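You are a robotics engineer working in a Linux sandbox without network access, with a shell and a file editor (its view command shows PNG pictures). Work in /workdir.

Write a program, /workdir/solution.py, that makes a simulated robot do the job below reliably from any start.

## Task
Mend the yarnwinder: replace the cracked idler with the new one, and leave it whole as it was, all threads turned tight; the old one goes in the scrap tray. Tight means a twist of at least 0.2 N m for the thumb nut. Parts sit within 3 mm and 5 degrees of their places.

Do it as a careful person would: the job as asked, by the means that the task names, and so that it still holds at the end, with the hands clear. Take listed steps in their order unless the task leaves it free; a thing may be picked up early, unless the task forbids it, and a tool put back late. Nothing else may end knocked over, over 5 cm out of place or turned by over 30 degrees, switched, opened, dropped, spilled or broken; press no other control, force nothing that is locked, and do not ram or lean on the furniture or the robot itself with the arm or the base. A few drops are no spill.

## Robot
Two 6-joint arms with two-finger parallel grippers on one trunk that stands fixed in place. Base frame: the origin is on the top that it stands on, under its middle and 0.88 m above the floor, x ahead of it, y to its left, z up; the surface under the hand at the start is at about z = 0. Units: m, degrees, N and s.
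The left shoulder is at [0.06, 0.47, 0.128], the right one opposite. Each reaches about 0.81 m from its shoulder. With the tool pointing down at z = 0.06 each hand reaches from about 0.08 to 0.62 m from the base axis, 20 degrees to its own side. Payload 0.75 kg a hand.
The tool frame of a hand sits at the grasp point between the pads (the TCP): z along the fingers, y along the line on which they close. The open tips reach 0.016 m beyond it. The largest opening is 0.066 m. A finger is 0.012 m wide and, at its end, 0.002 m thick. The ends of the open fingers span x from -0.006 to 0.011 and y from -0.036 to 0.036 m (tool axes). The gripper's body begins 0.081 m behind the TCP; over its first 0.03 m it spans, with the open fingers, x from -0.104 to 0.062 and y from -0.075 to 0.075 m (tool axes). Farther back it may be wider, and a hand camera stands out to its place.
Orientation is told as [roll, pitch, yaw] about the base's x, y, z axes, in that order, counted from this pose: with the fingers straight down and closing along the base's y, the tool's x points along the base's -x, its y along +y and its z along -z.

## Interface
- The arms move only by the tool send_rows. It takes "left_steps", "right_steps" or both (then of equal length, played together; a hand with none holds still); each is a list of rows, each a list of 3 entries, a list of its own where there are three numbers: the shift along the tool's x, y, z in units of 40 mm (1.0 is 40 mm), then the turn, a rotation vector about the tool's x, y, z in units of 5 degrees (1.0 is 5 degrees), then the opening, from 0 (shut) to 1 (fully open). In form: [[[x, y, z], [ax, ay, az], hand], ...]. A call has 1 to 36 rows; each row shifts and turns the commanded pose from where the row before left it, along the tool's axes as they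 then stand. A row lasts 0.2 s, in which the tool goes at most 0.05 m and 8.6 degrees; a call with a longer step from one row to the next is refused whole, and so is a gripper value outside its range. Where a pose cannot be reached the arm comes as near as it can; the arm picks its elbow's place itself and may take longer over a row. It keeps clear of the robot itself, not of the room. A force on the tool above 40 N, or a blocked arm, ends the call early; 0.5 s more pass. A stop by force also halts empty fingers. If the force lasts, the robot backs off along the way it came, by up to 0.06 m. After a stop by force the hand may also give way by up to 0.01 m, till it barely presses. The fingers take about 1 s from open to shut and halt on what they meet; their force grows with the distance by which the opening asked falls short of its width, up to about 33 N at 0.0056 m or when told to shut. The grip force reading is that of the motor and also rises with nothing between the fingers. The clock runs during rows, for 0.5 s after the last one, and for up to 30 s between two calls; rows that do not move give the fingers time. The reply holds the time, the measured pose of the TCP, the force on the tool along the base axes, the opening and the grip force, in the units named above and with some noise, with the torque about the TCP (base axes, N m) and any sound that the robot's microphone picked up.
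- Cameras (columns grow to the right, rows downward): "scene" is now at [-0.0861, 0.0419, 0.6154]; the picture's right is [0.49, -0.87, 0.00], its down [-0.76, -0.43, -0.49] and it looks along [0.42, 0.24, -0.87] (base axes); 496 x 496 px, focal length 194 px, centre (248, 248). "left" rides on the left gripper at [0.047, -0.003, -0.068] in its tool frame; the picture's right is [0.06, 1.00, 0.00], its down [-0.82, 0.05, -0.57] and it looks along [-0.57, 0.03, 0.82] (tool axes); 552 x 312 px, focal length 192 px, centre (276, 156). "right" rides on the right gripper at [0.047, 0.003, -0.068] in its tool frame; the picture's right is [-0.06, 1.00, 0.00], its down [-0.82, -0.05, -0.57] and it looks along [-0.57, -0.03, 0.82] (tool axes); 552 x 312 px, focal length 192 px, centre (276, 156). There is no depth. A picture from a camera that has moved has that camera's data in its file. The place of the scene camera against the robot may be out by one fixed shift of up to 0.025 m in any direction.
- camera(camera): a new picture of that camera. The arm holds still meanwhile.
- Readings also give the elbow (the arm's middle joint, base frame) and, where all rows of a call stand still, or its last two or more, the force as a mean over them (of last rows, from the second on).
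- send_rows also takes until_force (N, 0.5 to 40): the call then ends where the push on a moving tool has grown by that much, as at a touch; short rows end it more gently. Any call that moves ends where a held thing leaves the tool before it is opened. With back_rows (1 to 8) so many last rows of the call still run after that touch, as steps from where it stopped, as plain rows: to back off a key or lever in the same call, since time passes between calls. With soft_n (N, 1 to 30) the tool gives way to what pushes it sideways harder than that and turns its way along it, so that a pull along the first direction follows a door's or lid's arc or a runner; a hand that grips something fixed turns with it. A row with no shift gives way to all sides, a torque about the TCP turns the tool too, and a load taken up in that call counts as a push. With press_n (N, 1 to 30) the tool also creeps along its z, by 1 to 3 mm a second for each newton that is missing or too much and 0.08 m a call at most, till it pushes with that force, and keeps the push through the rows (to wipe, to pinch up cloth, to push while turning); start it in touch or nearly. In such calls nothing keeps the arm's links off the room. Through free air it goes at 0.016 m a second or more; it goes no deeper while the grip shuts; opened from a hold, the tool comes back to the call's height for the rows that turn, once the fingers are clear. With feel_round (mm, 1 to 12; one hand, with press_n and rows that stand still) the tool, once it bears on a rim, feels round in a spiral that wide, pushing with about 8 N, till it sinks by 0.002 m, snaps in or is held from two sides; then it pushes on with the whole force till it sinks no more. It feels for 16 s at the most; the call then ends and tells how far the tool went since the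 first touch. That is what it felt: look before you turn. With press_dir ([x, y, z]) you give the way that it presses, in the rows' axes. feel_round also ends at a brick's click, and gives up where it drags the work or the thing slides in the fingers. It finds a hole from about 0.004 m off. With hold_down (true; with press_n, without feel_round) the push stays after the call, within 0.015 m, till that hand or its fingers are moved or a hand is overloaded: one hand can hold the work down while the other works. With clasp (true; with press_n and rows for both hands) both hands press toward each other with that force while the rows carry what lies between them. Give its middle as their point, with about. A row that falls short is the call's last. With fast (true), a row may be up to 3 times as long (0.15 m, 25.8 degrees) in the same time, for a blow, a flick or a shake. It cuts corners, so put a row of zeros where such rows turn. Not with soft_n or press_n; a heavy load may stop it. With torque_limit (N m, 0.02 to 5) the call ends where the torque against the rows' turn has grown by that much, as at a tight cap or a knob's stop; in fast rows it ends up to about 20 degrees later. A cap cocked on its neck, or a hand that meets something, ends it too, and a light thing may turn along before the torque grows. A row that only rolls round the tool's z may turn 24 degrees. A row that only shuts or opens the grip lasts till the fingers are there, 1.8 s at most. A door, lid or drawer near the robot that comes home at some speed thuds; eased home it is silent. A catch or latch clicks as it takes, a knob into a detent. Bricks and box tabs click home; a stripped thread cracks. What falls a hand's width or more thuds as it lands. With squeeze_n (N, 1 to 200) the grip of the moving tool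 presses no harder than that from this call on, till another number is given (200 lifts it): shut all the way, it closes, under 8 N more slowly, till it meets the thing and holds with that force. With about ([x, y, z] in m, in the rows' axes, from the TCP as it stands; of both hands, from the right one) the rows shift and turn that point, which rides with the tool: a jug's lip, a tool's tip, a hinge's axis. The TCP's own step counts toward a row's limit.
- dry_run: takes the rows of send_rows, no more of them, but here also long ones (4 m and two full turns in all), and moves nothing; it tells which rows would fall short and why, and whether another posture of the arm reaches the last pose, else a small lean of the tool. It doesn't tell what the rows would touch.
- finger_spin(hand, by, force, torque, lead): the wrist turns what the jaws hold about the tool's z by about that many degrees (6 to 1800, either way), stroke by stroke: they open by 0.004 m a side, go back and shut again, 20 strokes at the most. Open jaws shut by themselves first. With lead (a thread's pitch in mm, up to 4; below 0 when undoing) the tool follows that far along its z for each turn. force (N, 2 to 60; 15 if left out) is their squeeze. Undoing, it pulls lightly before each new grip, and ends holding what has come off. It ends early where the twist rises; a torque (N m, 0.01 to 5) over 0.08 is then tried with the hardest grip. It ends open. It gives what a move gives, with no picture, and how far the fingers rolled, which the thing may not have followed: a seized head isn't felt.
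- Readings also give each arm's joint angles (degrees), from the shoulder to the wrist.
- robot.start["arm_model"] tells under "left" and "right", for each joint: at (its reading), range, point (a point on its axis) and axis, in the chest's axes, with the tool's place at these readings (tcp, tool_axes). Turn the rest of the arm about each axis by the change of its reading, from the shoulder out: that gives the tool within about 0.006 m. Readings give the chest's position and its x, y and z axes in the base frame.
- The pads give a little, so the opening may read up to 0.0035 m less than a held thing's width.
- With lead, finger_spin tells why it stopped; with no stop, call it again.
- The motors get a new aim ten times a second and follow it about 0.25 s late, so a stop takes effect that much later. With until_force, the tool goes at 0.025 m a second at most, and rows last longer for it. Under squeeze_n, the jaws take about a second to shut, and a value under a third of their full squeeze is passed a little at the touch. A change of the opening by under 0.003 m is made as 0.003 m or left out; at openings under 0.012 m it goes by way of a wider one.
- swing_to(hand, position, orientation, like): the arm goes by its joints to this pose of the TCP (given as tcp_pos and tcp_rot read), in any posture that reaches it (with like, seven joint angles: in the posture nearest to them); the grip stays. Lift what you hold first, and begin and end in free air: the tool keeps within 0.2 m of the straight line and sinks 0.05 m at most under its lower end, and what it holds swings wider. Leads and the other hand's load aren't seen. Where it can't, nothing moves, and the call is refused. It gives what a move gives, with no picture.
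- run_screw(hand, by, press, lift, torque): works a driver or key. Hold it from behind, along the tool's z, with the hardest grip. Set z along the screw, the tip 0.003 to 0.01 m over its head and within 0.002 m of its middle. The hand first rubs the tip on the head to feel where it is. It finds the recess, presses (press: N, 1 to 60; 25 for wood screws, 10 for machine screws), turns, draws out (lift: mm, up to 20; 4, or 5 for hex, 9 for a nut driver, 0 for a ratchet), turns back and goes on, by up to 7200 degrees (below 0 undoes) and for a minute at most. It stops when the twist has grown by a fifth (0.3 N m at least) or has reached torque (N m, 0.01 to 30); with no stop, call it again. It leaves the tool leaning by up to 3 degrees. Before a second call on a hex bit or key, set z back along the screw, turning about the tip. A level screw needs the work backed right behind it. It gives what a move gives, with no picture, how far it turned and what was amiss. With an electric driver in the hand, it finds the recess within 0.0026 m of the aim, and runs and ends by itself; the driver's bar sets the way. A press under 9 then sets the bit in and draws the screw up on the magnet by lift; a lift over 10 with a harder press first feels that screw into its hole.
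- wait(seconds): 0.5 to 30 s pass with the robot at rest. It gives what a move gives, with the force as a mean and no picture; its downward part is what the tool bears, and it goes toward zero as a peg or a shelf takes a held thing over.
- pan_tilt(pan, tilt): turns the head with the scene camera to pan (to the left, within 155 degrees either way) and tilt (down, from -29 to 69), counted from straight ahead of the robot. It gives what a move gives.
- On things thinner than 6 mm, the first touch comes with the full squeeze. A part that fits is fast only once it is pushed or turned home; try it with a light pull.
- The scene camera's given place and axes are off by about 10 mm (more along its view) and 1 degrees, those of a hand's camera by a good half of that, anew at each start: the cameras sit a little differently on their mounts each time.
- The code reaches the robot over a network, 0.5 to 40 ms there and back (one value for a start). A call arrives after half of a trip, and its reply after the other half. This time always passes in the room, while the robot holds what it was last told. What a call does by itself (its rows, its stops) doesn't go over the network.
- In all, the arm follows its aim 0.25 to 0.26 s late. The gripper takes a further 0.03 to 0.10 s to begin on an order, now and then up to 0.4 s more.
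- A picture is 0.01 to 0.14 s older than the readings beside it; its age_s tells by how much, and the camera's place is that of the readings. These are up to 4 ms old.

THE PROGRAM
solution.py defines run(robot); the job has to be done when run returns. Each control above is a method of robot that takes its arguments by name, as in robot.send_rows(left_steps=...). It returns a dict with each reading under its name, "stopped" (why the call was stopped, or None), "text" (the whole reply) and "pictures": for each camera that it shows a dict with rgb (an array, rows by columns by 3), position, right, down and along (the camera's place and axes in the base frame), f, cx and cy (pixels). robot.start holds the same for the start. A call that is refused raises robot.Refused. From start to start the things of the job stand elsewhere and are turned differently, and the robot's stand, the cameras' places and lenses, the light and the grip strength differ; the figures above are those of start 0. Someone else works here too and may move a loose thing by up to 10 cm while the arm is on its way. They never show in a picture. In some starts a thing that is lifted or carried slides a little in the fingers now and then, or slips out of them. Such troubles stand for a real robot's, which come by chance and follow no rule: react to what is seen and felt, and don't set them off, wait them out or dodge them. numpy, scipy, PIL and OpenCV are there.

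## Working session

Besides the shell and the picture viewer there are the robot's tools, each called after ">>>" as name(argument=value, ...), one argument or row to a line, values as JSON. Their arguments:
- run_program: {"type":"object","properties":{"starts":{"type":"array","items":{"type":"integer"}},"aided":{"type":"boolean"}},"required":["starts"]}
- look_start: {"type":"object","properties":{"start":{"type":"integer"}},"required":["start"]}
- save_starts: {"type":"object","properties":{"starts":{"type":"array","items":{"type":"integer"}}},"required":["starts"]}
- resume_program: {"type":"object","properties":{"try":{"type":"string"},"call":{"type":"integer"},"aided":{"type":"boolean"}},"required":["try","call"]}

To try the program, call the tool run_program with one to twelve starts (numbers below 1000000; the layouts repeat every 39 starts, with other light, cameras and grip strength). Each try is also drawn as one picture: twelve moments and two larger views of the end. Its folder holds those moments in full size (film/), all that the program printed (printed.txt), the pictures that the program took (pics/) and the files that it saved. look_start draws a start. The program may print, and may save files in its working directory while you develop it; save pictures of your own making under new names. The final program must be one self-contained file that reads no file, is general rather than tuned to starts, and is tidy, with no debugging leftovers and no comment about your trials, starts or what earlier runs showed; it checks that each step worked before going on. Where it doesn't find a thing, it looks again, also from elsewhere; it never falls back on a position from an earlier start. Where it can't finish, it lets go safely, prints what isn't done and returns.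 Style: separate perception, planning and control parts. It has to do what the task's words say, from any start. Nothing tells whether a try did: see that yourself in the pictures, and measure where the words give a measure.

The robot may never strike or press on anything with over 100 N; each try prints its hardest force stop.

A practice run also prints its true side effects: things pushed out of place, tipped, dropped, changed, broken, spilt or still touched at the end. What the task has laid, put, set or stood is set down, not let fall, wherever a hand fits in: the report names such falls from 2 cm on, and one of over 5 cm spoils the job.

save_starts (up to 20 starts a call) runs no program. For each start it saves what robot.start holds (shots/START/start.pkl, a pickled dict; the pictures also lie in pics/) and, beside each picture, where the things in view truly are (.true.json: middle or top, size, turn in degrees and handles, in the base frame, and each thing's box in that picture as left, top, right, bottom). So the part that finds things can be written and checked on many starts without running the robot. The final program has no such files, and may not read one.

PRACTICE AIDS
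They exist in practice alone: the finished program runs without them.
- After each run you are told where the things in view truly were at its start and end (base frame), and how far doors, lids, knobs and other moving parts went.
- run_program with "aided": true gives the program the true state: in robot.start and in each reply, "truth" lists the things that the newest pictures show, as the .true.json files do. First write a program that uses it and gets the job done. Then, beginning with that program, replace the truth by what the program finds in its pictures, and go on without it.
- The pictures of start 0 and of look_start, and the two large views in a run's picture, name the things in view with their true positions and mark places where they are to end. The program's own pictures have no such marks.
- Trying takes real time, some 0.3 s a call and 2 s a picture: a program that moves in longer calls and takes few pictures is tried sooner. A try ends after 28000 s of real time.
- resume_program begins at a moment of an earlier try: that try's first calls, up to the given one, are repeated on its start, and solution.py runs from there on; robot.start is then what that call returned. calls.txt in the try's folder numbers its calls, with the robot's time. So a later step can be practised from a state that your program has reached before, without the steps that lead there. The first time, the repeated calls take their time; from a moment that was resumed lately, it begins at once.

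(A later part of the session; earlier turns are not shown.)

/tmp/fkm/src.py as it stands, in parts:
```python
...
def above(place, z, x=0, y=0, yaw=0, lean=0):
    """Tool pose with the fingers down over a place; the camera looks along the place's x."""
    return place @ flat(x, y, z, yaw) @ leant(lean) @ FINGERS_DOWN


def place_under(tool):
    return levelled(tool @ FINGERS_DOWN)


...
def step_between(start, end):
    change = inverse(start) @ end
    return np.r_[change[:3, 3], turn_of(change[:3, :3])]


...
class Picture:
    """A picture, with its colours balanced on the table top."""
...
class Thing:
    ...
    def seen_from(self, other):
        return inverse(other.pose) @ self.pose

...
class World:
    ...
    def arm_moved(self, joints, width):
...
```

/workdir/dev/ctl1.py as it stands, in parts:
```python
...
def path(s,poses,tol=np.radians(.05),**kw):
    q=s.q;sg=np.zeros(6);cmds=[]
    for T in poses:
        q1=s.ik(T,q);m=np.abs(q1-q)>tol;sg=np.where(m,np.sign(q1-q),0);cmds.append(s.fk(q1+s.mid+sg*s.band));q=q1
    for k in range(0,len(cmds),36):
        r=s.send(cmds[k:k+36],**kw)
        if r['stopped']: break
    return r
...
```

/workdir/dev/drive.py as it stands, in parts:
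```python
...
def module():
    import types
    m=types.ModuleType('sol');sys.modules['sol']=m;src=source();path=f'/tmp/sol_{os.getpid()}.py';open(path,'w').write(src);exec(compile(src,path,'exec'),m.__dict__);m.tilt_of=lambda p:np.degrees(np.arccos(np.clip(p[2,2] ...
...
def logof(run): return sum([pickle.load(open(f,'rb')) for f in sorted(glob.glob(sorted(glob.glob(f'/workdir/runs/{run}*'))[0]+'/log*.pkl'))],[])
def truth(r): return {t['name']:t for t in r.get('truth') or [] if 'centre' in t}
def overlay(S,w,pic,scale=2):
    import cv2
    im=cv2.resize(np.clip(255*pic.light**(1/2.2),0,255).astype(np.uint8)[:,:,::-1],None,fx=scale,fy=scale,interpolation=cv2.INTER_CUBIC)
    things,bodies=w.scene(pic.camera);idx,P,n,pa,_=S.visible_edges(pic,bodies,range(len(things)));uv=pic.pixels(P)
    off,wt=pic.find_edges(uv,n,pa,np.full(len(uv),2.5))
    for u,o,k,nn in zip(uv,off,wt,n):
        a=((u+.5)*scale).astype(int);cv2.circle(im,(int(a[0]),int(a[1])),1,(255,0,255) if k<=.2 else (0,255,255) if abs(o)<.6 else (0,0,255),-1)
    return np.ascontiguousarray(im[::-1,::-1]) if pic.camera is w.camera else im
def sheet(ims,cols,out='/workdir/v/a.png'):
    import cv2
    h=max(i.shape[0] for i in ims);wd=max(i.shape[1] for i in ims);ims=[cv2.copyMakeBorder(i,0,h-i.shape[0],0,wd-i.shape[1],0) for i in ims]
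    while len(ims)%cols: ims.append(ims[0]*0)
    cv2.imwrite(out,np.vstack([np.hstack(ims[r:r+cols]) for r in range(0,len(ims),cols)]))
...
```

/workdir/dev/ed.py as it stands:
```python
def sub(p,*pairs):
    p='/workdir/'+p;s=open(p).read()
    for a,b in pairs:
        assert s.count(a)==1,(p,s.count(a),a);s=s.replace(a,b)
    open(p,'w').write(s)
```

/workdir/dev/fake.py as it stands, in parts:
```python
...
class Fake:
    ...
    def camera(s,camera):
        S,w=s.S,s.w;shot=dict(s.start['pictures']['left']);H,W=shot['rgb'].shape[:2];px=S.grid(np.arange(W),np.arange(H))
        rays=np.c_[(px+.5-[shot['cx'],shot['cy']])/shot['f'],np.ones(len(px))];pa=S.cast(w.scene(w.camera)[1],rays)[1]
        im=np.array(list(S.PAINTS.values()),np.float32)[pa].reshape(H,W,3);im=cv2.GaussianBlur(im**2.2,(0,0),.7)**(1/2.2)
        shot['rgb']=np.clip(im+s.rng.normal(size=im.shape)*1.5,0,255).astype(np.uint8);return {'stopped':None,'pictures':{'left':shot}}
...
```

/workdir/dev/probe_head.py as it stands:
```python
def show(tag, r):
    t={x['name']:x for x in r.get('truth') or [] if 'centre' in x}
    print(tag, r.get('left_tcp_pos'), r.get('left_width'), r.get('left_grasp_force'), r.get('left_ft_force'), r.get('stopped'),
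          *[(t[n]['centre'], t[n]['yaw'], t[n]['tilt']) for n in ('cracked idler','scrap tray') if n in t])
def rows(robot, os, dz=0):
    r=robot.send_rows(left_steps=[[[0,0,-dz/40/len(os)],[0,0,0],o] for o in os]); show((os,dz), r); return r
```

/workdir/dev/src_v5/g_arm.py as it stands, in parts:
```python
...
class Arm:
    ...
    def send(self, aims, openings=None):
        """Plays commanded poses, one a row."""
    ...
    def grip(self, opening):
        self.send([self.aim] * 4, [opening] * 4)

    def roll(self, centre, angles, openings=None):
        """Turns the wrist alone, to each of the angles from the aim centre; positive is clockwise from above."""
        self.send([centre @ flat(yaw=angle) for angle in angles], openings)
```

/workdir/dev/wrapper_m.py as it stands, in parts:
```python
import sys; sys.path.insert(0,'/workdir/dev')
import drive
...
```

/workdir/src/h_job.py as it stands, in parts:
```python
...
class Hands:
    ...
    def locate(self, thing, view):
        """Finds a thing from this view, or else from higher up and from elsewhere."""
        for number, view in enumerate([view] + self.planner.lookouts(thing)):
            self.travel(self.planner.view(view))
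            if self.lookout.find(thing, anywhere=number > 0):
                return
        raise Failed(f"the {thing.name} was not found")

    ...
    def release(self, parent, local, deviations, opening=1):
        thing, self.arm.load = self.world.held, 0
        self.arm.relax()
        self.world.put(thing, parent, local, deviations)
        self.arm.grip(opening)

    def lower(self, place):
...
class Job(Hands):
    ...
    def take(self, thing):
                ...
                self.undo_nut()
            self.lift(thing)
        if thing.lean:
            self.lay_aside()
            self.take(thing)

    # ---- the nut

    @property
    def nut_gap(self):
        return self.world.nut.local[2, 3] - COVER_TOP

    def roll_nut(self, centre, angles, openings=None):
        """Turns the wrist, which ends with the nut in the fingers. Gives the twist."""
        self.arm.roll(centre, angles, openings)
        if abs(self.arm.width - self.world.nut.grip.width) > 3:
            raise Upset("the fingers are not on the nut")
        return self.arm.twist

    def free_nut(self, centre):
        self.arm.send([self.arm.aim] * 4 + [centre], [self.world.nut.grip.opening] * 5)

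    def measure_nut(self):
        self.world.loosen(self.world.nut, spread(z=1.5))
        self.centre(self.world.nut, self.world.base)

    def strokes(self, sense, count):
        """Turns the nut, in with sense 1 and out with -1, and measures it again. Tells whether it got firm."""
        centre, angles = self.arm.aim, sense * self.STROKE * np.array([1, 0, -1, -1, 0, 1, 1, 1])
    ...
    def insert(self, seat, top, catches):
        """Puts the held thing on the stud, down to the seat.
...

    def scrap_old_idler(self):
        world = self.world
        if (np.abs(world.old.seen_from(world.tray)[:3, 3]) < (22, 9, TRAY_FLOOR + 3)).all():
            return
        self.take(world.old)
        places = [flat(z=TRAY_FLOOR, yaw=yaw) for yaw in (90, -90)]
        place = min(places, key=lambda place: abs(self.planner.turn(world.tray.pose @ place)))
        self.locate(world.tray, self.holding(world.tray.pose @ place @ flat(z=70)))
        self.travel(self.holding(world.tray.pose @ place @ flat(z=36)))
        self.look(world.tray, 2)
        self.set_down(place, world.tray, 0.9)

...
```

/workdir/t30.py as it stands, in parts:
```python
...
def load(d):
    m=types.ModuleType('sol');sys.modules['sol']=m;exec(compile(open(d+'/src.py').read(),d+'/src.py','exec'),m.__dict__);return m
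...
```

```bash
cd /workdir && cat > /tmp/e3.py <<'EOF'
import sys;sys.path.insert(0,'/workdir/dev')
from ed import sub
sub('src/g_arm.py',
('''    def roll(self, centre''','''    def ease_open(self, opening):
        """Lets go step by step, so that a squeezed thing does not spring away."""
        first = (self.width - 2.5) / FULL_OPENING
        steps = np.linspace(first, opening, max(int((opening - first) / 0.05), 1), endpoint=False)
        openings = [*np.repeat(steps[:4], 4), *[opening] * 4]
        self.send([self.aim] * len(openings), openings)

    def roll(self, centre'''))
sub('src/h_job.py',
('''        self.world.put(thing, parent, local, deviations)
        self.arm.grip(opening)
''','''        self.world.put(thing, parent, local, deviations)
        self.arm.ease_open(opening)
'''),
('''    def scrap_old_idler(self):
        world = self.world
        if (np.abs(world.old.seen_from(world.tray)[:3, 3]) < (22, 9, TRAY_FLOOR + 3)).all():
            return
        self.take(world.old)
''','''    @property
    def scrapped(self):
        return (np.abs(self.world.old.seen_from(self.world.tray)[:3, 3]) < (22, 9, TRAY_FLOOR + 3)).all()

    def scrap_old_idler(self):
        world = self.world
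        if world.held is None and self.scrapped:
            for thing in (world.tray, world.old):
                self.locate(thing, above(place_under(self.arm.pose), 130))
            if self.scrapped:
                return
        self.take(world.old)
'''))
EOF
python3 /tmp/e3.py; cat dev/probe_head.py > solution.py; cat >> solution.py <<'EOF'
import numpy as np
def run(robot):
    robot.camera(camera='left')
    first=(46.9-2.5)/66;steps=np.linspace(first,.9,max(int((.9-first)/.05),1),endpoint=False)
    rows(robot,[*np.repeat(steps[:4],4).round(3).tolist(),*[.9]*4])
EOF
grep -a "PRINT\|STEP" runs/050_start391/trace.txt runs/050_start160/trace.txt | cut -c1-130;  sed -n '/STEP refit_works/,/STEP set_crank/p' runs/050_start160/trace.txt | cut -c1-190
```

```text
runs/050_start391/trace.txt:[0] STEP survey clock 0.0 real 0 yarbas[254,93,59]y-83t0 newidl[248,335,8]y-63t0 whecov[252,109,51]y-8
runs/050_start391/trace.txt:[20] STEP make_new_idler_handy clock None real 185 yarbas[254,93,59]y-83t0 newidl[248,335,8]y-63t0 whe
runs/050_start391/trace.txt:[20] STEP remove_nut clock None real 185 yarbas[254,93,59]y-83t0 newidl[248,335,8]y-63t0 whecov[252,10
runs/050_start391/trace.txt:[144] STEP park_works clock None real 1354 yarbas[254,93,59]y-83t0 newidl[248,335,8]y-63t0 whecov[253,
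runs/050_start391/trace.txt:[176] STEP remove_old_idler clock None real 1645 yarbas[254,93,59]y-83t0 newidl[248,335,8]y-63t0 wheco
runs/050_start391/trace.txt:[201] STEP fit_new_idler clock None real 1758 yarbas[254,93,59]y-83t0 newidl[248,335,8]y-63t0 whecov[3
runs/050_start391/trace.txt:[244] STEP refit_works clock None real 1963 yarbas[254,93,59]y-83t0 newidl[253,103,35]y-155t0 whecov[3
runs/050_start391/trace.txt:[259] PRINT Beginning anew, because the cover slipped out of the fingers. yarbas[254,93,59]y-83t0 newi
runs/050_start391/trace.txt:[305] STEP set_crank clock None real 2304 yarbas[254,93,59]y-83t0 newidl[253,103,35]y-155t0 whecov[253
runs/050_start391/trace.txt:[309] STEP refit_nut clock None real 2322 yarbas[254,93,59]y-83t0 newidl[253,103,35]y-155t0 whecov[253
runs/050_start391/trace.txt:[494] PRINT The nut is tight at a reading of 0.53 N m. yarbas[255,93,59]y-83t0 newidl[253,103,35]y-155
runs/050_start391/trace.txt:[494] STEP scrap_old_idler clock 804.9 real 3639 yarbas[255,93,59]y-83t0 newidl[253,103,35]y-155t0 whe
runs/050_start391/trace.txt:[522] STEP set_crank clock None real 3773 yarbas[255,93,59]y-83t0 newidl[253,103,35]y-155t0 whecov[253
runs/050_start391/trace.txt:[526] PRINT The yarnwinder is mended. yarbas[255,93,59]y-83t0 newidl[253,103,35]y-155t0 whecov[253,109
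runs/050_start160/trace.txt:[0] STEP survey clock 0.0 real 0 yarbas[206,150,59]y-158t0 newidl[225,334,8]y-75t0 whecov[221,156,51]y
runs/050_start160/trace.txt:[19] STEP make_new_idler_handy clock None real 210 yarbas[206,150,59]y-158t0 newidl[225,334,8]y-75t0 w
runs/050_start160/trace.txt:[19] STEP remove_nut clock None real 210 yarbas[206,150,59]y-158t0 newidl[225,334,8]y-75t0 whecov[221,
runs/050_start160/trace.txt:[142] STEP park_works clock None real 1523 yarbas[206,150,59]y-158t0 newidl[225,334,8]y-75t0 whecov[22
runs/050_start160/trace.txt:[170] STEP remove_old_idler clock None real 1807 yarbas[206,150,59]y-158t0 newidl[225,334,8]y-75t0 whe
runs/050_start160/trace.txt:[197] STEP fit_new_idler clock None real 1925 yarbas[206,149,59]y-158t0 newidl[225,334,8]y-75t0 whecov
runs/050_start160/trace.txt:[233] STEP refit_works clock None real 2082 yarbas[206,149,59]y-158t0 newidl[216,153,35]y-148t0 whecov
runs/050_start160/trace.txt:[253] PRINT Beginning anew, because the cover slipped out of the fingers. yarbas[206,149,59]y-158t0 ne
runs/050_start160/trace.txt:[359] PRINT Beginning anew, because the cover does not go on. yarbas[207,149,59]y-158t0 newidl[216,153
runs/050_start160/trace.txt:[423] STEP set_crank clock None real 3807 yarbas[207,149,59]y-158t0 newidl[216,153,35]y-148t0 whecov[2
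runs/050_start160/trace.txt:[446] STEP refit_nut clock None real 3892 yarbas[207,149,59]y-158t0 newidl[216,153,35]y-148t0 whecov[2
runs/050_start160/trace.txt:[576] PRINT The nut is tight at a reading of 0.48 N m. yarbas[206,150,59]y-158t0 newidl[216,154,35]y-1
runs/050_start160/trace.txt:[576] STEP scrap_old_idler clock 1006.3 real 4900 yarbas[206,150,59]y-158t0 newidl[216,154,35]y-148t0 
runs/050_start160/trace.txt:[607] STEP set_crank clock None real 5054 yarbas[206,150,59]y-158t0 newidl[216,154,35]y-148t0 whecov[2
runs/050_start160/trace.txt:[611] PRINT The yarnwinder is mended. yarbas[206,150,59]y-158t0 newidl[216,154,35]y-148t0 whecov[222,1
[233] STEP refit_works clock None real 2082 yarbas[206,149,59]y-158t0 newidl[216,153,35]y-148t0 whecov[345,323,49]y-114t1 thunut[281,39,7]y60t0 wincra[375,391,86]y-114t4 wincon[323,275,100]y
[233]   route to [ 350.3  323.1  160.6 -115.7    0.6] z 58 125 170 170 170 rows 11 16
[236]   look cover OK cov78/81 cra27/27 con44/46 han144/156 ag [0.83] d [-1.7 -0.1  0.7  0. ] tcp [ -9.7  -0.6 160.9  -0.6   0.1] crank -0.2
[237]   route to [ 351.5  325.    85.9 -115.7    0.6] z 148 86 rows 7
[239]   look cover OK cov106/112 cra13/13 con34/40 han144/154 ag [0.77] d [ 0.8  0.  -0.8 -0.1] tcp [-13.6   0.   86.3   0.1   0.5] crank -0.2
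[241]   settle [0.  0.1 0.8 0.1 0.  0. ] droop [-0.  -1.1 -0.2 -0.  -0.2  0.1]
[243]   look cover OK cov116/121 cra14/14 con26/32 han140/149 ag [0.72] d [ 0.3  0.1 -0.2  0. ] tcp [-13.3   0.2  61.7   0.    0.5] crank -0.2
[248]   settle [-0.   0.4 -1.1 -0.2  0.1  0.1] droop [-0.  -1.2 -0.1 -0.  -0.2  0. ]
[251]   push miss [ 0.1  2.5 -5.2] held z 15.1
[252]   load cover cov125/125 cra16/16 con18/32 [ 12.7  -0.  -62.6  -0.2   0.1] w 53.3
[252]   route to [ 191.5  250.4  123.  -158.7    0.1] z 88 97 81 rows 2 12 4
[253] PRINT Beginning anew, because the cover slipped out of the fingers. yarbas[206,149,59]y-158t0 newidl[216,153,35]y-148t0 whecov[352,325,50]y-113t2 thunut[281,39,7]y60t0 wincra[379,395,8
[255]   push miss [ 0.2  0.6 -6. ] held z 
[255]   route to [ 376.7  360.8  160.  -115.9    0. ] z 151 rows 2 4
[258]   look cover OK cov81/96 cra2/38 con31/45 han136/155 ag [0.75] d [-7.3 -5.8  0.5  1.7] tcp [-48.6   1.2 162.7  -1.4   2.4] crank -0.2
[258]   route to [ 361.   327.1  162.  -114.7    1.7] z 163 rows 5
[260]   look cover OK cov70/82 cra5/12 con27/46 han143/156 ag [0.8] d [ 0.3  0.1 -0.1  0.1] tcp [-13.7   0.4 163.2  -0.1   0.7] crank -0.2
[261]   route to [ 358.9  327.6   86.9 -114.5    1.7] z 153 87 rows 7
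[263]   look cover OK cov104/113 cra2/14 con28/38 han150/156 ag [0.76] d [ 1.4  0.7 -0.9 -0.2] tcp [-13.9  -1.2  87.9   0.2   0.4] crank -0.2
[266]   settle [-0.4  1.   0.5  0.   0.  -0. ] droop [-0.1 -0.4 -0.2 -0.1 -0.  -0. ]
[268]   look cover OK cov113/126 cra1/16 con16/28 han138/150 ag [0.65] d [0.8 0.2 0.1 0. ] tcp [-13.1   0.4  60.7  -0.    0.4] crank -0.2
[271]   settle [ 0.7 -0.2  0.4  0.2  0.   0. ] droop [-0.1 -0.5 -0.1 -0.1  0.  -0. ]
[274]   push miss [ 0.2  2.9 -4.7] held z 15.6
[275]   load cover cov123/127 cra16/16 con15/30 [ 13.4   1.2 -61.9   0.    1. ] w 53.3
[275]   route to [ 192.6  250.6  124.1 -159.     1. ] z 87 97 82 124 rows 2 13 4
[279]   load cover cov108/127 cra16/16 con11/35 [ 13.3   1.4 -61.9   0.1   1.2] w 53.3
[279]   look base OK bas37/57 new68/68 han138/150 ag [0.77] d [ 0.1  0.1  1.1 -0.8] tcp [-13.9 -98.9 125.3   1.    0.5]
[279]   route to [ 228.4  156.9  112.4 -159.8    1.2] z 119 130 112 rows 2 8 3
[284]   roll 35.0 twist -0.01 lag -0.42 w 53.3
[285]   load cover cov113/122 cra16/16 con13/36 [ 13.3   1.5 -61.8   0.1   1.4] w 53.3
[285]   look base OK bas60/67 new0/0 han138/150 ag [0.72] d [-0.9 -0.   0.6  0.4] tcp [-14.8  -0.   88.  -35.4   1.5]
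[287]   load cover cov119/127 cra16/16 con13/36 [ 13.3   1.6 -61.8   0.    1.6] w 53.3
[287]   look base OK bas71/81 new0/0 han138/150 ag [0.66] d [-0.2  1.1 -0.6  0.3] tcp [-14.2  -2.1  86.2  34.    1.6]
[288]   roll 0.0 twist 0.01 lag -0.74 w 53.3
[293]   settle [ 0.8 -0.3  0.1  0.   0.2 -0.2] droop [-0.1 -0.3  0.4  0.2 -0.  -0.1]
[295]   push miss [ 0.6 -0.7  0.4] held z 18.1
[296]   push miss [ 0.8 -0.6 -1. ] held z 16.9
[297]   push miss [ 0.1 -0.5 -2.8] held z 11.7
[298]   push miss [ 0.3  0.6 -2.4] held z 11.3
[299]   push miss [-0.2  0.5 -1.5] held z 10.4
[300]   push miss [-1.6  1.1 -7.8] held z 9.8
[301]   push miss [-1.6  1.3 -8. ] held z 9.9
[302]   push miss [-1.5  1.9 -8. ] held z 9.9
[303]   push miss [-1.2  2.  -8. ] held z 9.9
[303]   route to [ 229.7  156.1  112.3 -159.     1.6] z 82 rows 4
[306]   roll 35.0 twist 0.02 lag -0.91 w 53.3
[307]   load cover cov113/120 cra20/20 con18/37 [  9.1   0.8 -62.8  -0.3   5. ] w 53.3
[307]   look base OK bas61/67 new0/0 han138/150 ag [0.69] d [ 0.3 -1.1  0.   0.1] tcp [-13.9   0.5  87.4 -34.8   1.6]
[309]   load cover cov122/125 cra20/20 con23/36 [  9.2   0.9 -62.8  -0.4   5.1] w 53.3
[309]   look base OK bas74/85 new0/0 han138/150 ag [0.66] d [ 0.1  0.9 -0.1 -0.2] tcp [-14.4  -1.6  87.1  34.6   1.9]
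[310]   roll 0.0 twist 0.0 lag -0.96 w 53.3
[312]   settle [ 0.2 -0.1 -0.1 -0.1  0.2 -0.1] droop [-0.1 -0.2  0.3  0.3  0.1 -0.3]
[314]   push miss [ 0.6 -0.4  0.1] held z 18.3
[315]   push miss [ 0.6 -0.1 -0.3] held z 16.3
[316]   push miss [ 0.6  0.7 -4.4] held z 13.2
[317]   push miss [ 0.6  1.2 -4.4] held z 13.3
[318]   push miss [ 0.3  1.1 -4.4] held z 13.3
[319]   push miss [ 0.2  1.  -1.7] held z 10.7
[320]   push miss [ 0.2  0.7 -1.5] held z 10.5
[321]   push miss [ 0.1  2.  -6. ] held z 7.9
[322]   push miss [ 0.1  2.  -6. ] held z 7.9
[323]   push miss [ 0.1  1.8 -6. ] held z 7.9
[324]   push miss [ 0.1  2.  -5.9] held z 7.8
[324]   route to [ 230.8  156.2  112.3 -158.5    5.1] z 80 rows 4
[327]   roll 35.0 twist -0.04 lag -0.71 w 53.3
[328]   load cover cov112/130 cra16/16 con9/36 [ 13.3  -0.2 -61.5  -0.    0.5] w 53.3
[328]   look base OK bas51/56 new0/0 han138/150 ag [0.69] d [ 0.4 -1.3 -0.   0. ] tcp [-15.4   0.9  88.4 -34.5   4.9]
[330]   load cover cov120/130 cra16/16 con14/35 [ 13.4  -0.1 -61.5  -0.1   0.4] w 53.3
[330]   look base OK bas64/74 new0/0 han138/150 ag [0.65] d [-0.4  1.2 -0.1  0. ] tcp [-15.4  -0.8  87.5  35.    4.9]
[331]   roll 0.0 twist 0.0 lag -1.06 w 53.3
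[334]   settle [ 0.1 -0.3  0.3  0.3  0.3  0.1] droop [-0.1 -0.3  0.2  0.4  0.2 -0.4]
[336]   push miss [ 0.2  0.7 -1.1] held z 19.5
[337]   push miss [-0.2  1.6 -1.8] held z 17.8
[338]   push miss [-0.3  2.2 -4.3] held z 13.2
[339]   push miss [ 0.7  2.7 -4.3] held z 13.2
[340]   push miss [ 0.2  2.6 -4.3] held z 13.3
[341]   push miss [-0.2  2.7 -4.5] held z 13.5
[341]   route to [ 230.   155.6  111.9 -158.9    0.4] z 84 rows 4
[344]   roll 35.0 twist 0.02 lag -1.06 w 53.3
[345]   load cover cov120/129 cra16/16 con13/35 [ 13.3   0.6 -61.4   0.1   0.4] w 53.3
[345]   look base OK bas55/61 new0/0 han138/150 ag [0.74] d [ 0.5 -1.   0.1  0.2] tcp [-14.5   0.5  87.9 -34.6   0.2]
[347]   load cover cov127/133 cra16/16 con16/35 [ 13.4   0.7 -61.3   0.    0.7] w 53.3
[347]   look base OK bas68/82 new0/0 han138/150 ag [0.63] d [-0.8  1.5 -0.  -0.2] tcp [-14.2  -1.2  87.   34.8   0.2]
[348]   roll 0.0 twist 0.0 lag -0.81 w 53.3
[352]   settle [0.  0.3 0.3 0.1 0.1 0. ] droop [-0.1 -0.3  0.3  0.5  0.2 -0.4]
[354]   push miss [ 0.1  0.8 -0.9] held z 19.3
[355]   push miss [ 0.6  0.5 -1.2] held z 17.1
[356]   push miss [ 0.8  1.  -4.4] held z 13.4
[357]   push miss [ 0.5  1.4 -4.4] held z 13.3
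[358]   push miss [ 1.1  1.5 -4.5] held z 13.5
[359]   push miss [ 0.1  1.5 -4.2] held z 13.1
[359] PRINT Beginning anew, because the cover does not go on. yarbas[207,149,59]y-158t0 newidl[216,153,35]y-148t0 whecov[223,154,63]y-159t1 wincra[291,174,103]y-174t1 wincon[173,136,115]y-16
[360]   push miss [0.6 0.7 0.1] held z 42.9
[360]   route to [ 267.    60.6  120.6 -159.     0.7] z 115 133 104 rows 4 9 2
[364]   load cover cov123/133 cra16/16 con10/35 [ 13.3   0.7 -61.4  -0.    0.6] w 53.3
[364]   look base OK bas47/53 new61/63 han138/150 ag [0.73] d [ 0.2 -1.6  0.4  0.2] tcp [-13.4 102.8 118.3  -0.4   0.9]
[364]   route to [ 230.3  155.6  111.8 -158.7    0.6] z 112 147 rows 9 3
[368]   roll 35.0 twist -0.01 lag -0.96 w 53.3
[369]   load cover cov120/129 cra16/16 con9/36 [ 13.3   0.4 -61.4   0.    0.3] w 53.3
[369]   look base OK bas59/66 new0/0 han138/150 ag [0.72] d [ 0.3 -0.   0.1 -0.2] tcp [-13.2  -2.   87.2 -34.3   0.7]
[371]   load cover cov120/131 cra16/16 con13/34 [ 13.3   0.4 -61.4  -0.    0.3] w 53.3
[371]   look base OK bas72/84 new0/0 han138/150 ag [0.66] d [-0.5  1.3 -0.2 -0.1] tcp [-12.4  -3.9  86.1  34.9   1. ]
[372]   roll 0.0 twist 0.0 lag -0.67 w 53.3
[373]   settle [-0.1 -0.1 -0.6 -0.1  0.1 -0.1] droop [-0.1 -0.5  0.5  0.5  0.1 -0.4]
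[375]   push miss [-0.4 -0.2 -0.1] held z 18.6
[376]   push miss [-0.8  0.1 -1.6] held z 17.5
[377]   push miss [-1.1  0.9 -4.2] held z 13.2
[378]   push miss [-0.1  1.  -4.4] held z 13.4
[379]   push miss [ 0.2  0.9 -4.5] held z 13.5
[380]   push miss [-0.7  1.4 -1.7] held z 10.6
[381]   push miss [-0.4  0.7 -1.2] held z 10.1
[382]   push miss [-0.2  0.8 -5.9] held z 7.9
[383]   push miss [-0.2  1.6 -5.9] held z 7.9
[384]   push miss [-0.2  1.8 -5.9] held z 7.9
[385]   push miss [-0.2  1.5 -5.8] held z 7.8
[385]   route to [ 231.3  154.6  111.9 -158.9    0.3] z 80 rows 4
[388]   roll 35.0 twist -0.02 lag -0.92 w 53.3
[389]   load cover cov121/132 cra14/14 con14/31 [ 17.3  -0.3 -59.8   0.2   4.3] w 53.3
[389]   look base OK bas59/64 new0/0 han138/150 ag [0.73] d [ 0.3 -1.1  0.1  0.1] tcp [-13.8  -0.1  85.9 -34.8   0.6]
[391]   load cover cov124/133 cra14/14 con12/31 [ 17.3  -0.3 -59.8   0.2   4.4] w 53.3
[391]   look base OK bas69/82 new0/0 han138/150 ag [0.67] d [-0.4  1.2 -0.  -0.1] tcp [-14.   -2.2  85.2  34.6   0.7]
[392]   roll 0.0 twist 0.01 lag -0.6 w 53.3
[397]   settle [ 0.   0.9 -0.9 -0.3  0.2 -0. ] droop [-0.1 -0.5  0.2  0.6  0.2 -0.6]
[399]   push miss [ 0.2  1.1 -0.2] held z 18.7
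[400]   push miss [ 0.2  1.6 -1.6] held z 17.6
[401]   push miss [ 0.6  2.2 -4.7] held z 13.7
[402]   push miss [ 0.8  2.9 -4.7] held z 13.7
[403]   push miss [ 0.3  2.8 -4.4] held z 13.4
[404]   push miss [-0.1  2.9 -4.3] held z 13.3
[404]   route to [ 230.9  154.3  111.5 -159.     4.4] z 84 rows 4
[407]   roll 35.0 twist 0.07 lag -1.12 w 53.3
[408]   load cover cov121/132 cra14/14 con8/30 [ 17.1  -0.9 -59.9   0.1   4.5] w 53.3
[408]   look base OK bas57/66 new0/0 han138/150 ag [0.73] d [ 0.5 -0.8  0.2  0.1] tcp [-12.8   0.2  87.2 -34.8   4.3]
[410]   load cover cov120/132 cra14/14 con12/30 [ 17.1  -1.1 -59.9   0.2   4.5] w 53.3
[410]   look base OK bas67/87 new0/0 han138/150 ag [0.65] d [-0.2  0.8  0.1 -0.2] tcp [-12.4  -1.3  86.9  34.9   4.4]
[411]   roll 0.0 twist 0.09 lag -1.08 w 53.3
[412]   settle [ 0.1  0.3  1.5  0.2 -0.   0. ] droop [-0.1 -0.5  0.2  0.6  0.3 -0.6]
[413]   push miss [ 0.1  0.6 -1.2] held z 19.7
[414]   push miss [ 0.2  1.5 -2.1] held z 18.1
[415]   push miss [ 0.5  2.  -3.9] held z 12.9
[416]   push miss [ 0.   2.7 -4.4] held z 13.4
[417]   push miss [ 0.3  2.9 -4.4] held z 13.4
[418]   push miss [-0.9  0.9 -0.2] held z 9.2
[419]   push miss [-0.1  0.6 -0.4] held z 2.4
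[420]   push miss [ 0.1  1.6 -3.3] held z 1.4
[423]   look base OK bas153/156 cov121/129 cra8/14 con11/30 new0/0 han145/149 ag [0.77] d [-0.2 -0.6  0.5  0. ] tcp [-12.   -0.3  62.   -0.1   4.5] crank -0.2
[423] STEP set_crank clock None real 3807 yarbas[207,149,59]y-158t0 newidl[216,153,35]y-148t0 whecov[222,155,51]y-158t0 wincra[291,178,86]y-170t2 wincon[173,135,99]y-171t0 craidl[127,275,8]y
```

>>> resume_program(
  try="050_start70",
  call=523,
  aided=true,
)

```text
start 70: the program ran to its end; ended at 898 s after 2 calls; force stops 0; side effects: none; picture: runs/054_start70/film.png
truly, at the start (base frame, m): yarnwinder base middle [0.182, 0.103, 0.059], turned -47.0 degrees; new idler middle [0.26, 0.282, 0.008], turned -124.0 degrees; wheel cover middle [0.171, 0.115, 0.051], turned -47.0 degrees; thumb nut middle [0.174, 0.111, 0.062], turned -47.0 degrees; winder crank middle [0.121, 0.168, 0.087], turned -47.0 degrees; winding cone middle [0.206, 0.077, 0.099], turned -47.0 degrees; scrap tray top [0.359, 0.303, 0.004], turned -99.0 degrees; stapler arm middle [0.25, 0.499, 0.041], turned to -0.0 degrees (shut 0.0, open 9.0); bag sealer plug middle [0.393, -0.57, 0.085], turned -90.0 degrees; stapler middle [0.25, 0.5, 0.016], turned -90.0 degrees; kitchen scale middle [0.3, -0.37, 0.009], turned -90.0 degrees; mount board card middle [0.45, 0.52, 0.002], turned -90.0 degrees; scrap tray middle [0.359, 0.303, 0.014], turned -99.0 degrees; paste pot middle [0.51, 0.4, 0.015], turned -90.0 degrees; ink pad middle [0.3, 0.71, 0.008], turned -90.0 degrees; repair ticket middle [0.43, 0.71, 0.001], turned -90.0 degrees
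truly, at the end (base frame, m): yarnwinder base middle [0.181, 0.104, 0.059], turned -47.0 degrees; wheel cover middle [0.17, 0.116, 0.05], turned -47.0 degrees; thumb nut middle [0.174, 0.112, 0.062], turned -177.0 degrees; winder crank middle [0.121, 0.17, 0.087], turned -47.0 degrees; winding cone middle [0.206, 0.077, 0.099], turned -48.0 degrees; cracked idler middle [0.362, 0.302, 0.012], turned -23.0 degrees; scrap tray top [0.362, 0.302, 0.004], turned -99.0 degrees; scrap tray middle [0.362, 0.302, 0.014], turned -99.0 degrees; paste pot middle [0.51, 0.4, 0.015], turned -90.0 degrees; stapler middle [0.25, 0.5, 0.016], turned -90.0 degrees; yarnwinder leaflet middle [0.53, 0.145, 0.133], turned -90.0 degrees; stapler arm middle [0.25, 0.499, 0.041], turned to -0.0 degrees (shut 0.0, open 9.0); mount board card middle [0.45, 0.52, 0.002], turned -90.0 degrees; bag sealer plug middle [0.393, -0.57, 0.085], turned -90.0 degrees; kitchen scale middle [0.3, -0.37, 0.009], turned -90.0 degrees; bag sealer cord middle [0.256, -0.704, 0.007]
truly, parts that move: stapler arm turns from 0 (shut) to 9 (open) degrees: -0 at the start, -0 to -0 on the way, -0 at the end
([0.673, 0.673, 0.673, 0.673, 0.73, 0.73, 0.73, 0.73, 0.786, 0.786, 0.786, 0.786, 0.843, 0.843, 0.843, 0.843, 0.9, 0.9, 0.9, 0.9], 0) [0.3649, 0.3021, 0.0241] 0.0598 0.1 [0.0, 0.7, 0.6] None ([0.362, 0.302, 0.012], -23.0, 0) ([0.362, 0.302, 0.014], -99.0, 0)
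```

```bash
cd /workdir && for d in runs/050_* ; do echo -n "$d $(sed -n '/STEP refit_works/,/STEP set_crank/p' $d/trace.txt | grep -ac 'roll 35.0') $(sed -n '/STEP refit_works/,/STEP set_crank/p' $d/trace.txt | grep -ac 'push miss') | new $(sed -n '/STEP fit_new/,/STEP refit_works/p' $d/trace.txt | grep -ac 'push miss') | nut $(sed -n '/STEP refit_nut/,/STEP scrap/p' $d/trace.txt | grep -ac 'push miss') "; grep -a "STEP remove_old" $d/trace.txt | grep -ao "whecov.*wincon[^ ]*" | sed 's/thunut[^ ]* //'; done; python3 - <<'EOF'
import sys; sys.path.insert(0,'dev')
from drive import *
L=logof('050_start160')
for k in (233,253,274,293,296,297,300,303,315,316,319,321,337,338,341,355,356,376,377,380,382,400,401,414,415,418,419,420,446):
    t=truth(L[k][2]);b=t['yarnwinder base'];y=np.radians(-158);R=np.array([[np.cos(y),np.sin(y)],[-np.sin(y),np.cos(y)]]);o=np.array([215.9,153.7])
    print(k,L[k][2].get('left_ft_force'),*[(n[:9],(R@(1000*np.array(t[n]['centre'][:2])-o)).round(1).tolist(),round(1000*t[n]['centre'][2]),t[n]['yaw'],t[n]['tilt']) for n in ('yarnwinder base','wheel cover','winding cone','winder crank') if n in t])
EOF
```

```text
runs/050_start111 2 16 | new 6 | nut 3 whecov[289,354,50]y-16t1 wincra[217,375,84]y-17t7 wincon[340,340,100]y-16t0
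runs/050_start160 7 61 | new 6 | nut 3 whecov[345,323,49]y-114t1 wincra[375,391,86]y-114t4 wincon[323,275,100]y-114t0
runs/050_start207 1 6 | new 6 | nut 3 whecov[335,268,50]y34t2 wincra[272,226,84]y37t7 wincon[378,298,100]y35t0
runs/050_start208 1 6 | new 8 | nut 3 whecov[338,323,50]y3t1 wincra[263,319,85]y5t6 wincon[389,326,100]y4t1
runs/050_start374 1 6 | new 5 | nut 3 whecov[343,270,50]y-12t1 wincra[270,284,85]y-12t5 wincon[395,259,100]y-12t0
runs/050_start391 1 8 | new 8 | nut 3 whecov[356,307,49]y-109t0 wincra[379,374,88]y-109t0 wincon[339,258,100]y-108t0
runs/050_start392 1 8 | new 8 | nut 3 whecov[326,207,50]y-34t1 wincra[263,248,85]y-34t6 wincon[370,177,100]y-34t0
runs/050_start418 1 7 | new 6 | nut 3 whecov[349,252,50]y-32t1 wincra[284,290,85]y-30t5 wincon[394,225,100]y-32t0
runs/050_start422 1 6 | new 6 | nut 3 whecov[345,304,50]y89t1 wincra[343,229,85]y90t5 wincon[346,357,100]y89t0
runs/050_start424 1 7 | new 9 | nut 3 whecov[330,271,49]y-55t1 wincra[287,330,87]y-54t3 wincon[359,229,100]y-54t0
runs/050_start64 1 6 | new 30 | nut 3 whecov[328,350,50]y-32t1 wincra[264,389,85]y-32t6 wincon[373,321,100]y-32t0
runs/050_start70 1 6 | new 6 | nut 3 whecov[360,290,50]y61t1 wincra[325,224,85]y61t6 wincon[385,336,100]y61t0
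233 None ('yarnwinde', [10.9, 0.6], 59, -158.0, 0) ('wheel cov', [-183.1, -108.6], 49, -114.0, 1) ('winding c', [-144.7, -72.3], 100, -114.0, 0) ('winder cr', [-236.4, -160.4], 86, -114.0, 4)
253 [2.9, -1.7, 1.4] ('yarnwinde', [10.9, 0.6], 59, -158.0, 0) ('wheel cov', [-190.4, -107.8], 50, -113.0, 2) ('winding c', [-157.2, -73.8], 99, -113.0, 6) ('winder cr', [-241.6, -162.6], 83, -111.0, 8)
274 [-0.7, 0.4, -13.6] ('yarnwinde', [10.9, 0.6], 59, -158.0, 0) ('wheel cov', [-191.5, -105.2], 66, -113.0, 3) ('winding c', [-152.5, -70.3], 113, -114.0, 3) ('winder cr', [-241.0, -158.5], 101, -110.0, 3)
293 [-2.3, 1.7, -6.1] ('yarnwinde', [10.9, 0.6], 59, -158.0, 0) ('wheel cov', [-7.4, 0.5], 74, -157.0, 2) ('winding c', [44.7, -1.1], 120, -158.0, 2) ('winder cr', [-78.9, -2.9], 108, -154.0, 2)
296 [1.2, -1.6, 5.3] ('yarnwinde', [10.9, 0.6], 59, -158.0, 0) ('wheel cov', [-6.1, 1.1], 67, -157.0, 2) ('winding c', [45.9, 1.6], 114, -157.0, 0) ('winder cr', [-79.1, -0.7], 103, -154.0, 0)
297 [-0.6, -2.6, 9.8] ('yarnwinde', [10.9, 0.6], 59, -158.0, 0) ('wheel cov', [-6.1, 1.1], 62, -158.0, 3) ('winding c', [47.7, 0.9], 107, -158.0, 1) ('winder cr', [-76.7, -2.8], 104, -154.0, 3)
300 [-1.2, -5.5, 23.0] ('yarnwinde', [10.9, 0.6], 59, -158.0, 0) ('wheel cov', [-4.8, 1.6], 59, -158.0, 5) ('winding c', [48.6, 0.5], 103, -159.0, 1) ('winder cr', [-73.4, 0.2], 105, -156.0, 5)
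303 [-10.3, 12.1, 5.6] ('yarnwinde', [10.9, 0.6], 59, -158.0, 0) ('wheel cov', [-5.4, 2.9], 59, -159.0, 5) ('winding c', [47.7, 0.9], 103, -160.0, 1) ('winder cr', [-73.0, 1.1], 105, -156.0, 5)
315 [2.1, -1.9, 6.1] ('yarnwinde', [10.9, 0.6], 59, -158.0, 0) ('wheel cov', [-7.1, 1.5], 66, -158.0, 2) ('winding c', [46.0, -0.6], 115, -159.0, 2) ('winder cr', [-78.8, 0.2], 103, -155.0, 0)
316 [1.8, -0.6, 15.0] ('yarnwinde', [10.9, 0.6], 59, -158.0, 0) ('wheel cov', [-6.7, 2.4], 63, -157.0, 2) ('winding c', [46.4, 0.3], 115, -159.0, 2) ('winder cr', [-78.6, -2.0], 103, -155.0, 2)
319 [7.6, -13.3, -1.8] ('yarnwinde', [10.0, 1.0], 59, -158.0, 0) ('wheel cov', [-6.7, 2.4], 61, -158.0, 3) ('winding c', [43.3, 0.5], 115, -160.0, 3) ('winder cr', [-79.1, 4.7], 94, -161.0, 3)
321 [2.1, -0.6, 17.1] ('yarnwinde', [10.0, 1.0], 59, -158.0, 0) ('wheel cov', [-6.7, 2.4], 59, -157.0, 5) ('winding c', [40.1, 0.7], 115, -160.0, 5) ('winder cr', [-79.5, 3.7], 90, -160.0, 3)
337 [4.8, -9.9, 1.1] ('yarnwinde', [10.0, 1.0], 59, -158.0, 0) ('wheel cov', [-5.8, 2.0], 68, -158.0, 2) ('winding c', [46.0, -0.6], 115, -159.0, 3) ('winder cr', [-76.9, 4.9], 103, -175.0, 4)
338 [2.3, -6.7, 15.0] ('yarnwinde', [10.0, 1.0], 59, -158.0, 0) ('wheel cov', [-5.8, 2.0], 63, -158.0, 3) ('winding c', [46.0, -0.6], 115, -159.0, 3) ('winder cr', [-77.1, 7.1], 103, -175.0, 3)
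341 [-6.1, 10.3, 2.1] ('yarnwinde', [10.0, 1.0], 59, -158.0, 0) ('wheel cov', [-6.7, 2.4], 64, -158.0, 3) ('winding c', [46.0, -0.6], 115, -162.0, 3) ('winder cr', [-77.1, 7.1], 103, -173.0, 3)
355 [6.3, -8.7, 1.8] ('yarnwinde', [10.0, 1.0], 59, -158.0, 0) ('wheel cov', [-7.1, 1.5], 67, -157.0, 1) ('winding c', [46.0, -0.6], 115, -162.0, 2) ('winder cr', [-79.3, 6.9], 103, -172.0, 1)
356 [3.8, -3.9, 18.0] ('yarnwinde', [10.0, 1.0], 59, -158.0, 0) ('wheel cov', [-6.7, 2.4], 63, -157.0, 1) ('winding c', [45.5, 0.7], 115, -162.0, 1) ('winder cr', [-77.8, 5.2], 103, -172.0, 1)
376 [1.6, -3.3, 6.1] ('yarnwinde', [10.0, 1.0], 59, -158.0, 0) ('wheel cov', [-5.8, 2.0], 68, -157.0, 2) ('winding c', [46.8, 1.3], 115, -164.0, 1) ('winder cr', [-77.8, 5.2], 103, -173.0, 3)
377 [-0.4, -2.6, 17.9] ('yarnwinde', [10.0, 1.0], 59, -158.0, 0) ('wheel cov', [-6.7, 2.4], 63, -158.0, 2) ('winding c', [46.4, 0.3], 115, -164.0, 2) ('winder cr', [-77.4, 6.2], 103, -173.0, 2)
380 [-5.8, 11.9, -0.1] ('yarnwinde', [10.0, 1.0], 59, -158.0, 0) ('wheel cov', [-6.7, 2.4], 61, -158.0, 3) ('winding c', [43.3, 0.5], 115, -168.0, 3) ('winder cr', [-80.0, 10.4], 93, -173.0, 4)
382 [3.0, -6.5, 19.2] ('yarnwinde', [10.0, 1.0], 59, -158.0, 0) ('wheel cov', [-7.1, 1.5], 59, -157.0, 5) ('winding c', [40.1, 0.7], 115, -167.0, 5) ('winder cr', [-80.2, 7.3], 89, -171.0, 3)
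400 [0.5, 1.0, 4.1] ('yarnwinde', [10.0, 1.0], 59, -158.0, 0) ('wheel cov', [-6.7, 2.4], 68, -158.0, 2) ('winding c', [47.3, -0.0], 115, -167.0, 2) ('winder cr', [-78.9, 7.8], 103, -173.0, 0)
401 [2.1, -6.3, 14.3] ('yarnwinde', [10.0, 1.0], 59, -158.0, 0) ('wheel cov', [-6.7, 2.4], 64, -157.0, 2) ('winding c', [46.0, -0.6], 115, -167.0, 2) ('winder cr', [-77.8, 5.2], 103, -173.0, 2)
414 [2.0, -2.5, 6.3] ('yarnwinde', [10.0, 1.0], 59, -158.0, 0) ('wheel cov', [-6.7, 2.4], 68, -158.0, 3) ('winding c', [46.0, -0.6], 115, -171.0, 3) ('winder cr', [-78.0, 7.5], 103, -174.0, 2)
415 [2.2, -5.6, 12.9] ('yarnwinde', [10.0, 1.0], 59, -158.0, 0) ('wheel cov', [-6.7, 2.4], 63, -157.0, 3) ('winding c', [46.0, -0.6], 115, -171.0, 3) ('winder cr', [-77.4, 6.2], 103, -174.0, 3)
418 [-7.5, 13.7, -6.4] ('yarnwinde', [10.0, 1.0], 59, -158.0, 0) ('wheel cov', [-5.2, 0.7], 59, -158.0, 3) ('winding c', [46.6, -1.9], 106, -172.0, 2) ('winder cr', [-77.8, 5.2], 94, -170.0, 1)
419 [-1.3, -2.7, 4.3] ('yarnwinde', [10.0, 1.0], 59, -158.0, 0) ('wheel cov', [-6.5, 0.2], 53, -158.0, 2) ('winding c', [46.2, -2.8], 99, -171.0, 2) ('winder cr', [-79.1, 4.7], 87, -170.0, 2)
420 [1.1, -2.8, 13.6] ('yarnwinde', [10.0, 1.0], 59, -158.0, 0) ('wheel cov', [-6.1, 1.1], 52, -158.0, 3) ('winding c', [46.4, 0.3], 99, -171.0, 1) ('winder cr', [-78.7, 5.6], 86, -170.0, 2)
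446 None ('yarnwinde', [10.0, 1.0], 59, -158.0, 0) ('wheel cov', [-6.1, 1.1], 51, -158.0, 0) ('winding c', [46.8, 1.3], 99, -171.0, 0) ('winder cr', [-78.4, 1.1], 87, -158.0, 2)
```

```bash
cd /workdir && cat > t36.py <<'EOF'
import sys,re,glob;sys.path.insert(0,'dev')
from drive import *
S=module();ims=[]
for run in sys.argv[1:]:
    d=glob.glob(f'runs/{run}')[0];L=pickle.load(open(d+'/log.pkl','rb'))
    w0=pickle.load(open(sorted(glob.glob(d+'/ck_remove_nut_*.pkl'))[0],'rb'))['world']
    for c in sorted(glob.glob(d+'/ck_*.pkl'),key=lambda p:int(re.findall(r'_(\d+).pkl',p)[0]))[1:]:
        w=pickle.load(open(c,'rb'))['world'];s=S.step_between(w.camera_mount,w.camera.local)
        print(run,c.split('ck_')[1][:-4],s[:3].round(1),np.degrees(s[3:]).round(2),np.sqrt(np.diag(w.covariance)[w.camera.slot])[:3].round(2))
    w=w0;wd=66;n=0
    for k,(nm,a,r) in enumerate(L):
        if 'left_width' in r: wd=1000*r['left_width']
        if nm=='camera' and n<2:
            n+=1;w.arm_moved(w.joints,wd);ims.append(overlay(S,w,S.Picture(r['pictures']['left'],w.camera),1.4))
sheet(ims,2)
EOF
python3 t36.py 050_start64 050_start160; sed -n '/STEP fit_new/,/STEP refit_works/p' runs/050_start64/trace.txt | cut -c1-170 | grep -av "route\|settle" | head -40
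```

```text
050_start64 make_new_idler_handy_21 [ 0.1 -8.7  8. ] [ 0.6  -0.36  0.47] [0.16 0.08 0.07]
050_start64 remove_nut_42 [ 0.  -8.7  8. ] [ 0.6  -0.33  0.47] [0.13 0.06 0.06]
050_start64 park_works_161 [ 0.1 -8.7  8. ] [ 0.62 -0.38  0.47] [0.09 0.05 0.05]
050_start64 remove_old_idler_188 [ 0.1 -8.7  8. ] [ 0.62 -0.38  0.48] [0.08 0.04 0.04]
050_start64 fit_new_idler_211 [ 0.1 -8.7  8. ] [ 0.62 -0.37  0.48] [0.08 0.04 0.04]
050_start64 refit_works_297 [ 0.1 -8.7  8. ] [ 0.61 -0.37  0.48] [0.07 0.04 0.04]
050_start64 set_crank_342 [ 0.1 -8.7  8. ] [ 0.62 -0.36  0.48] [0.07 0.04 0.03]
050_start64 refit_nut_366 [ 0.1 -8.7  8. ] [ 0.62 -0.36  0.48] [0.06 0.03 0.03]
050_start64 scrap_old_idler_525 [ 0.1 -8.7  8. ] [ 0.62 -0.38  0.48] [0.06 0.03 0.03]
050_start64 set_crank_558 [ 0.1 -8.7  8. ] [ 0.62 -0.38  0.48] [0.05 0.03 0.03]
050_start160 remove_nut_19 [ 6.4  1.8 11.7] [-0.23  0.3  -0.53] [0.11 0.07 0.07]
050_start160 make_new_idler_handy_19 [ 6.4  1.8 11.7] [-0.23  0.3  -0.53] [0.11 0.07 0.07]
050_start160 park_works_142 [ 6.5  1.8 11.6] [-0.25  0.27 -0.54] [0.07 0.05 0.05]
050_start160 remove_old_idler_170 [ 6.5  1.8 11.6] [-0.25  0.28 -0.53] [0.06 0.04 0.04]
050_start160 fit_new_idler_197 [ 6.5  1.8 11.6] [-0.24  0.28 -0.53] [0.06 0.04 0.04]
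050_start160 refit_works_233 [ 6.5  1.8 11.6] [-0.24  0.29 -0.53] [0.05 0.04 0.04]
050_start160 set_crank_423 [ 6.5  1.8 11.6] [-0.22  0.29 -0.53] [0.05 0.03 0.03]
050_start160 refit_nut_446 [ 6.5  1.8 11.7] [-0.22  0.29 -0.53] [0.04 0.03 0.03]
050_start160 scrap_old_idler_576 [ 6.5  1.8 11.7] [-0.23  0.28 -0.54] [0.04 0.03 0.03]
050_start160 set_crank_607 [ 6.5  1.8 11.7] [-0.23  0.28 -0.53] [0.04 0.03 0.03]
[211] STEP fit_new_idler clock None real 1877 yarbas[153,120,59]y-94t0 newidl[286,153,8]y-116t0 whecov[328,350,50]y-32t1 thunut[284,66,7]y-169t0 wincra[264,389,85]y-32t6 
[211]   face new idler -38.0 0.0 35.0 at [296. 154.  -0.]
[214]   look new idler OK new115/115 han131/149 ag [0.74] d [ 1.  -0.9  0.1 -0. ] tcp [ -1.1   1.  121.   -0.3   0.1]
[214]   face new idler -38.0 0.0 35.0 at [296. 153.  -0.]
[217]   look new idler OK new182/184 han146/151 ag [0.78] d [ 0.4  0.6  0.1 -0. ] tcp [ 0.4 -0.9 45.7  0.   0. ]
[220]   look new idler OK new200/227 han145/146 ag [0.75] d [ 0.2  0.2 -0.3 -0.1] tcp [ 1.  -1.  19.6  0.2  0.3]
[227]   push miss [-0.8 -0.2  0.1] held z 10.9
[228]   load new idler new180/209 [ -2.6  -0.1 -18.5   0.2   0.2] w 47.6
[231]   load new idler new170/199 [ -2.6  -0.1 -18.5   0.2   0.2] w 47.6
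[231]   look base OK bas77/79 han145/146 ag [0.75] d [-0.8 -1.5 -0.2 -0. ] tcp [  4.7   1.8 126.6  -0.3   0. ]
[233]   load new idler new171/197 [ -2.6  -0.1 -18.5   0.2   0.3] w 47.6
[233]   look base OK bas91/98 han145/146 ag [0.75] d [-0.3  0.3 -0.4 -0.1] tcp [  2.2  -0.2 115.8  -0.1   0.3]
[235]   load new idler new165/200 [ -2.5  -0.2 -18.4   0.2   0.5] w 47.6
[235]   look base OK bas153/166 han145/146 ag [0.75] d [0.  0.3 0.  0. ] tcp [ 2.3 -0.5 92.8 -0.2  0.2]
[238]   push miss [-0.6 -0.2  0.5] held z 60.0
[239]   push miss [0.7 0.8 0.4] held z 57.1
[240]   push miss [0.1 0.6 0.1] held z 54.9
[241]   push miss [ 0.3  0.6 -6.4] held z 54.4
[242]   push miss [ 0.3  0.3 -6.3] held z 54.2
[243]   push miss [ 0.4  0.3 -6.1] held z 54.1
[244]   push miss [ 0.6  0.3 -5.8] held z 53.8
[246]   load new idler new169/198 [ -2.5  -0.2 -18.5   0.2   0.4] w 47.6
[246]   look base OK bas95/100 han145/146 ag [0.75] d [ 0.4 -0.3  0.3 -0.1] tcp [  3.7   1.  116.6  -0.5   0.7]
[248]   load new idler new170/207 [ -2.5  -0.2 -18.5   0.2   0.5] w 47.6
[248]   look base OK bas146/162 han145/146 ag [0.76] d [-0.6  0.3 -0.5  0.1] tcp [ 2.6 -0.1 92.6 -0.2  0.5]
[253]   push miss [0.4 0.4 1.2] held z 59.3
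[254]   push miss [ 0.5 -0.6  1.8] held z 55.7
[255]   push miss [-0.2 -0.4  0.1] held z 54.8
[256]   push miss [-0.4 -0.4 -6.7] held z 54.7
[257]   push miss [-0.3 -0.7 -6.3] held z 54.3
[258]   push miss [-0.2 -0.9 -6.1] held z 54.1
[259]   push miss [-0.1 -0.8 -5.9] held z 53.9
[261]   load new idler new167/194 [ -2.6  -0.2 -18.5   0.2   0.4] w 51.2
[261]   look base OK bas91/94 han145/146 ag [0.76] d [ 0.3 -0.3  0.  -0.1] tcp [  2.4   0.1 115.2  -0.2   0.8]
[263]   load new idler new165/201 [ -2.6  -0.2 -18.4   0.2   0.4] w 51.2
[263]   look base OK bas152/163 han145/146 ag [0.76] d [-0.   0.3  0.1  0. ] tcp [ 2.8 -0.4 91.6 -0.1  0.3]
[270]   push miss [ 0.  -0.3  0.6] held z 59.8
[271]   push miss [ 0.4 -0.5  0.6] held z 56.9
[272]   push miss [-0.3 -0.4  0.1] held z 54.9
[273]   push miss [-0.3 -0.3 -6.7] held z 54.7
```

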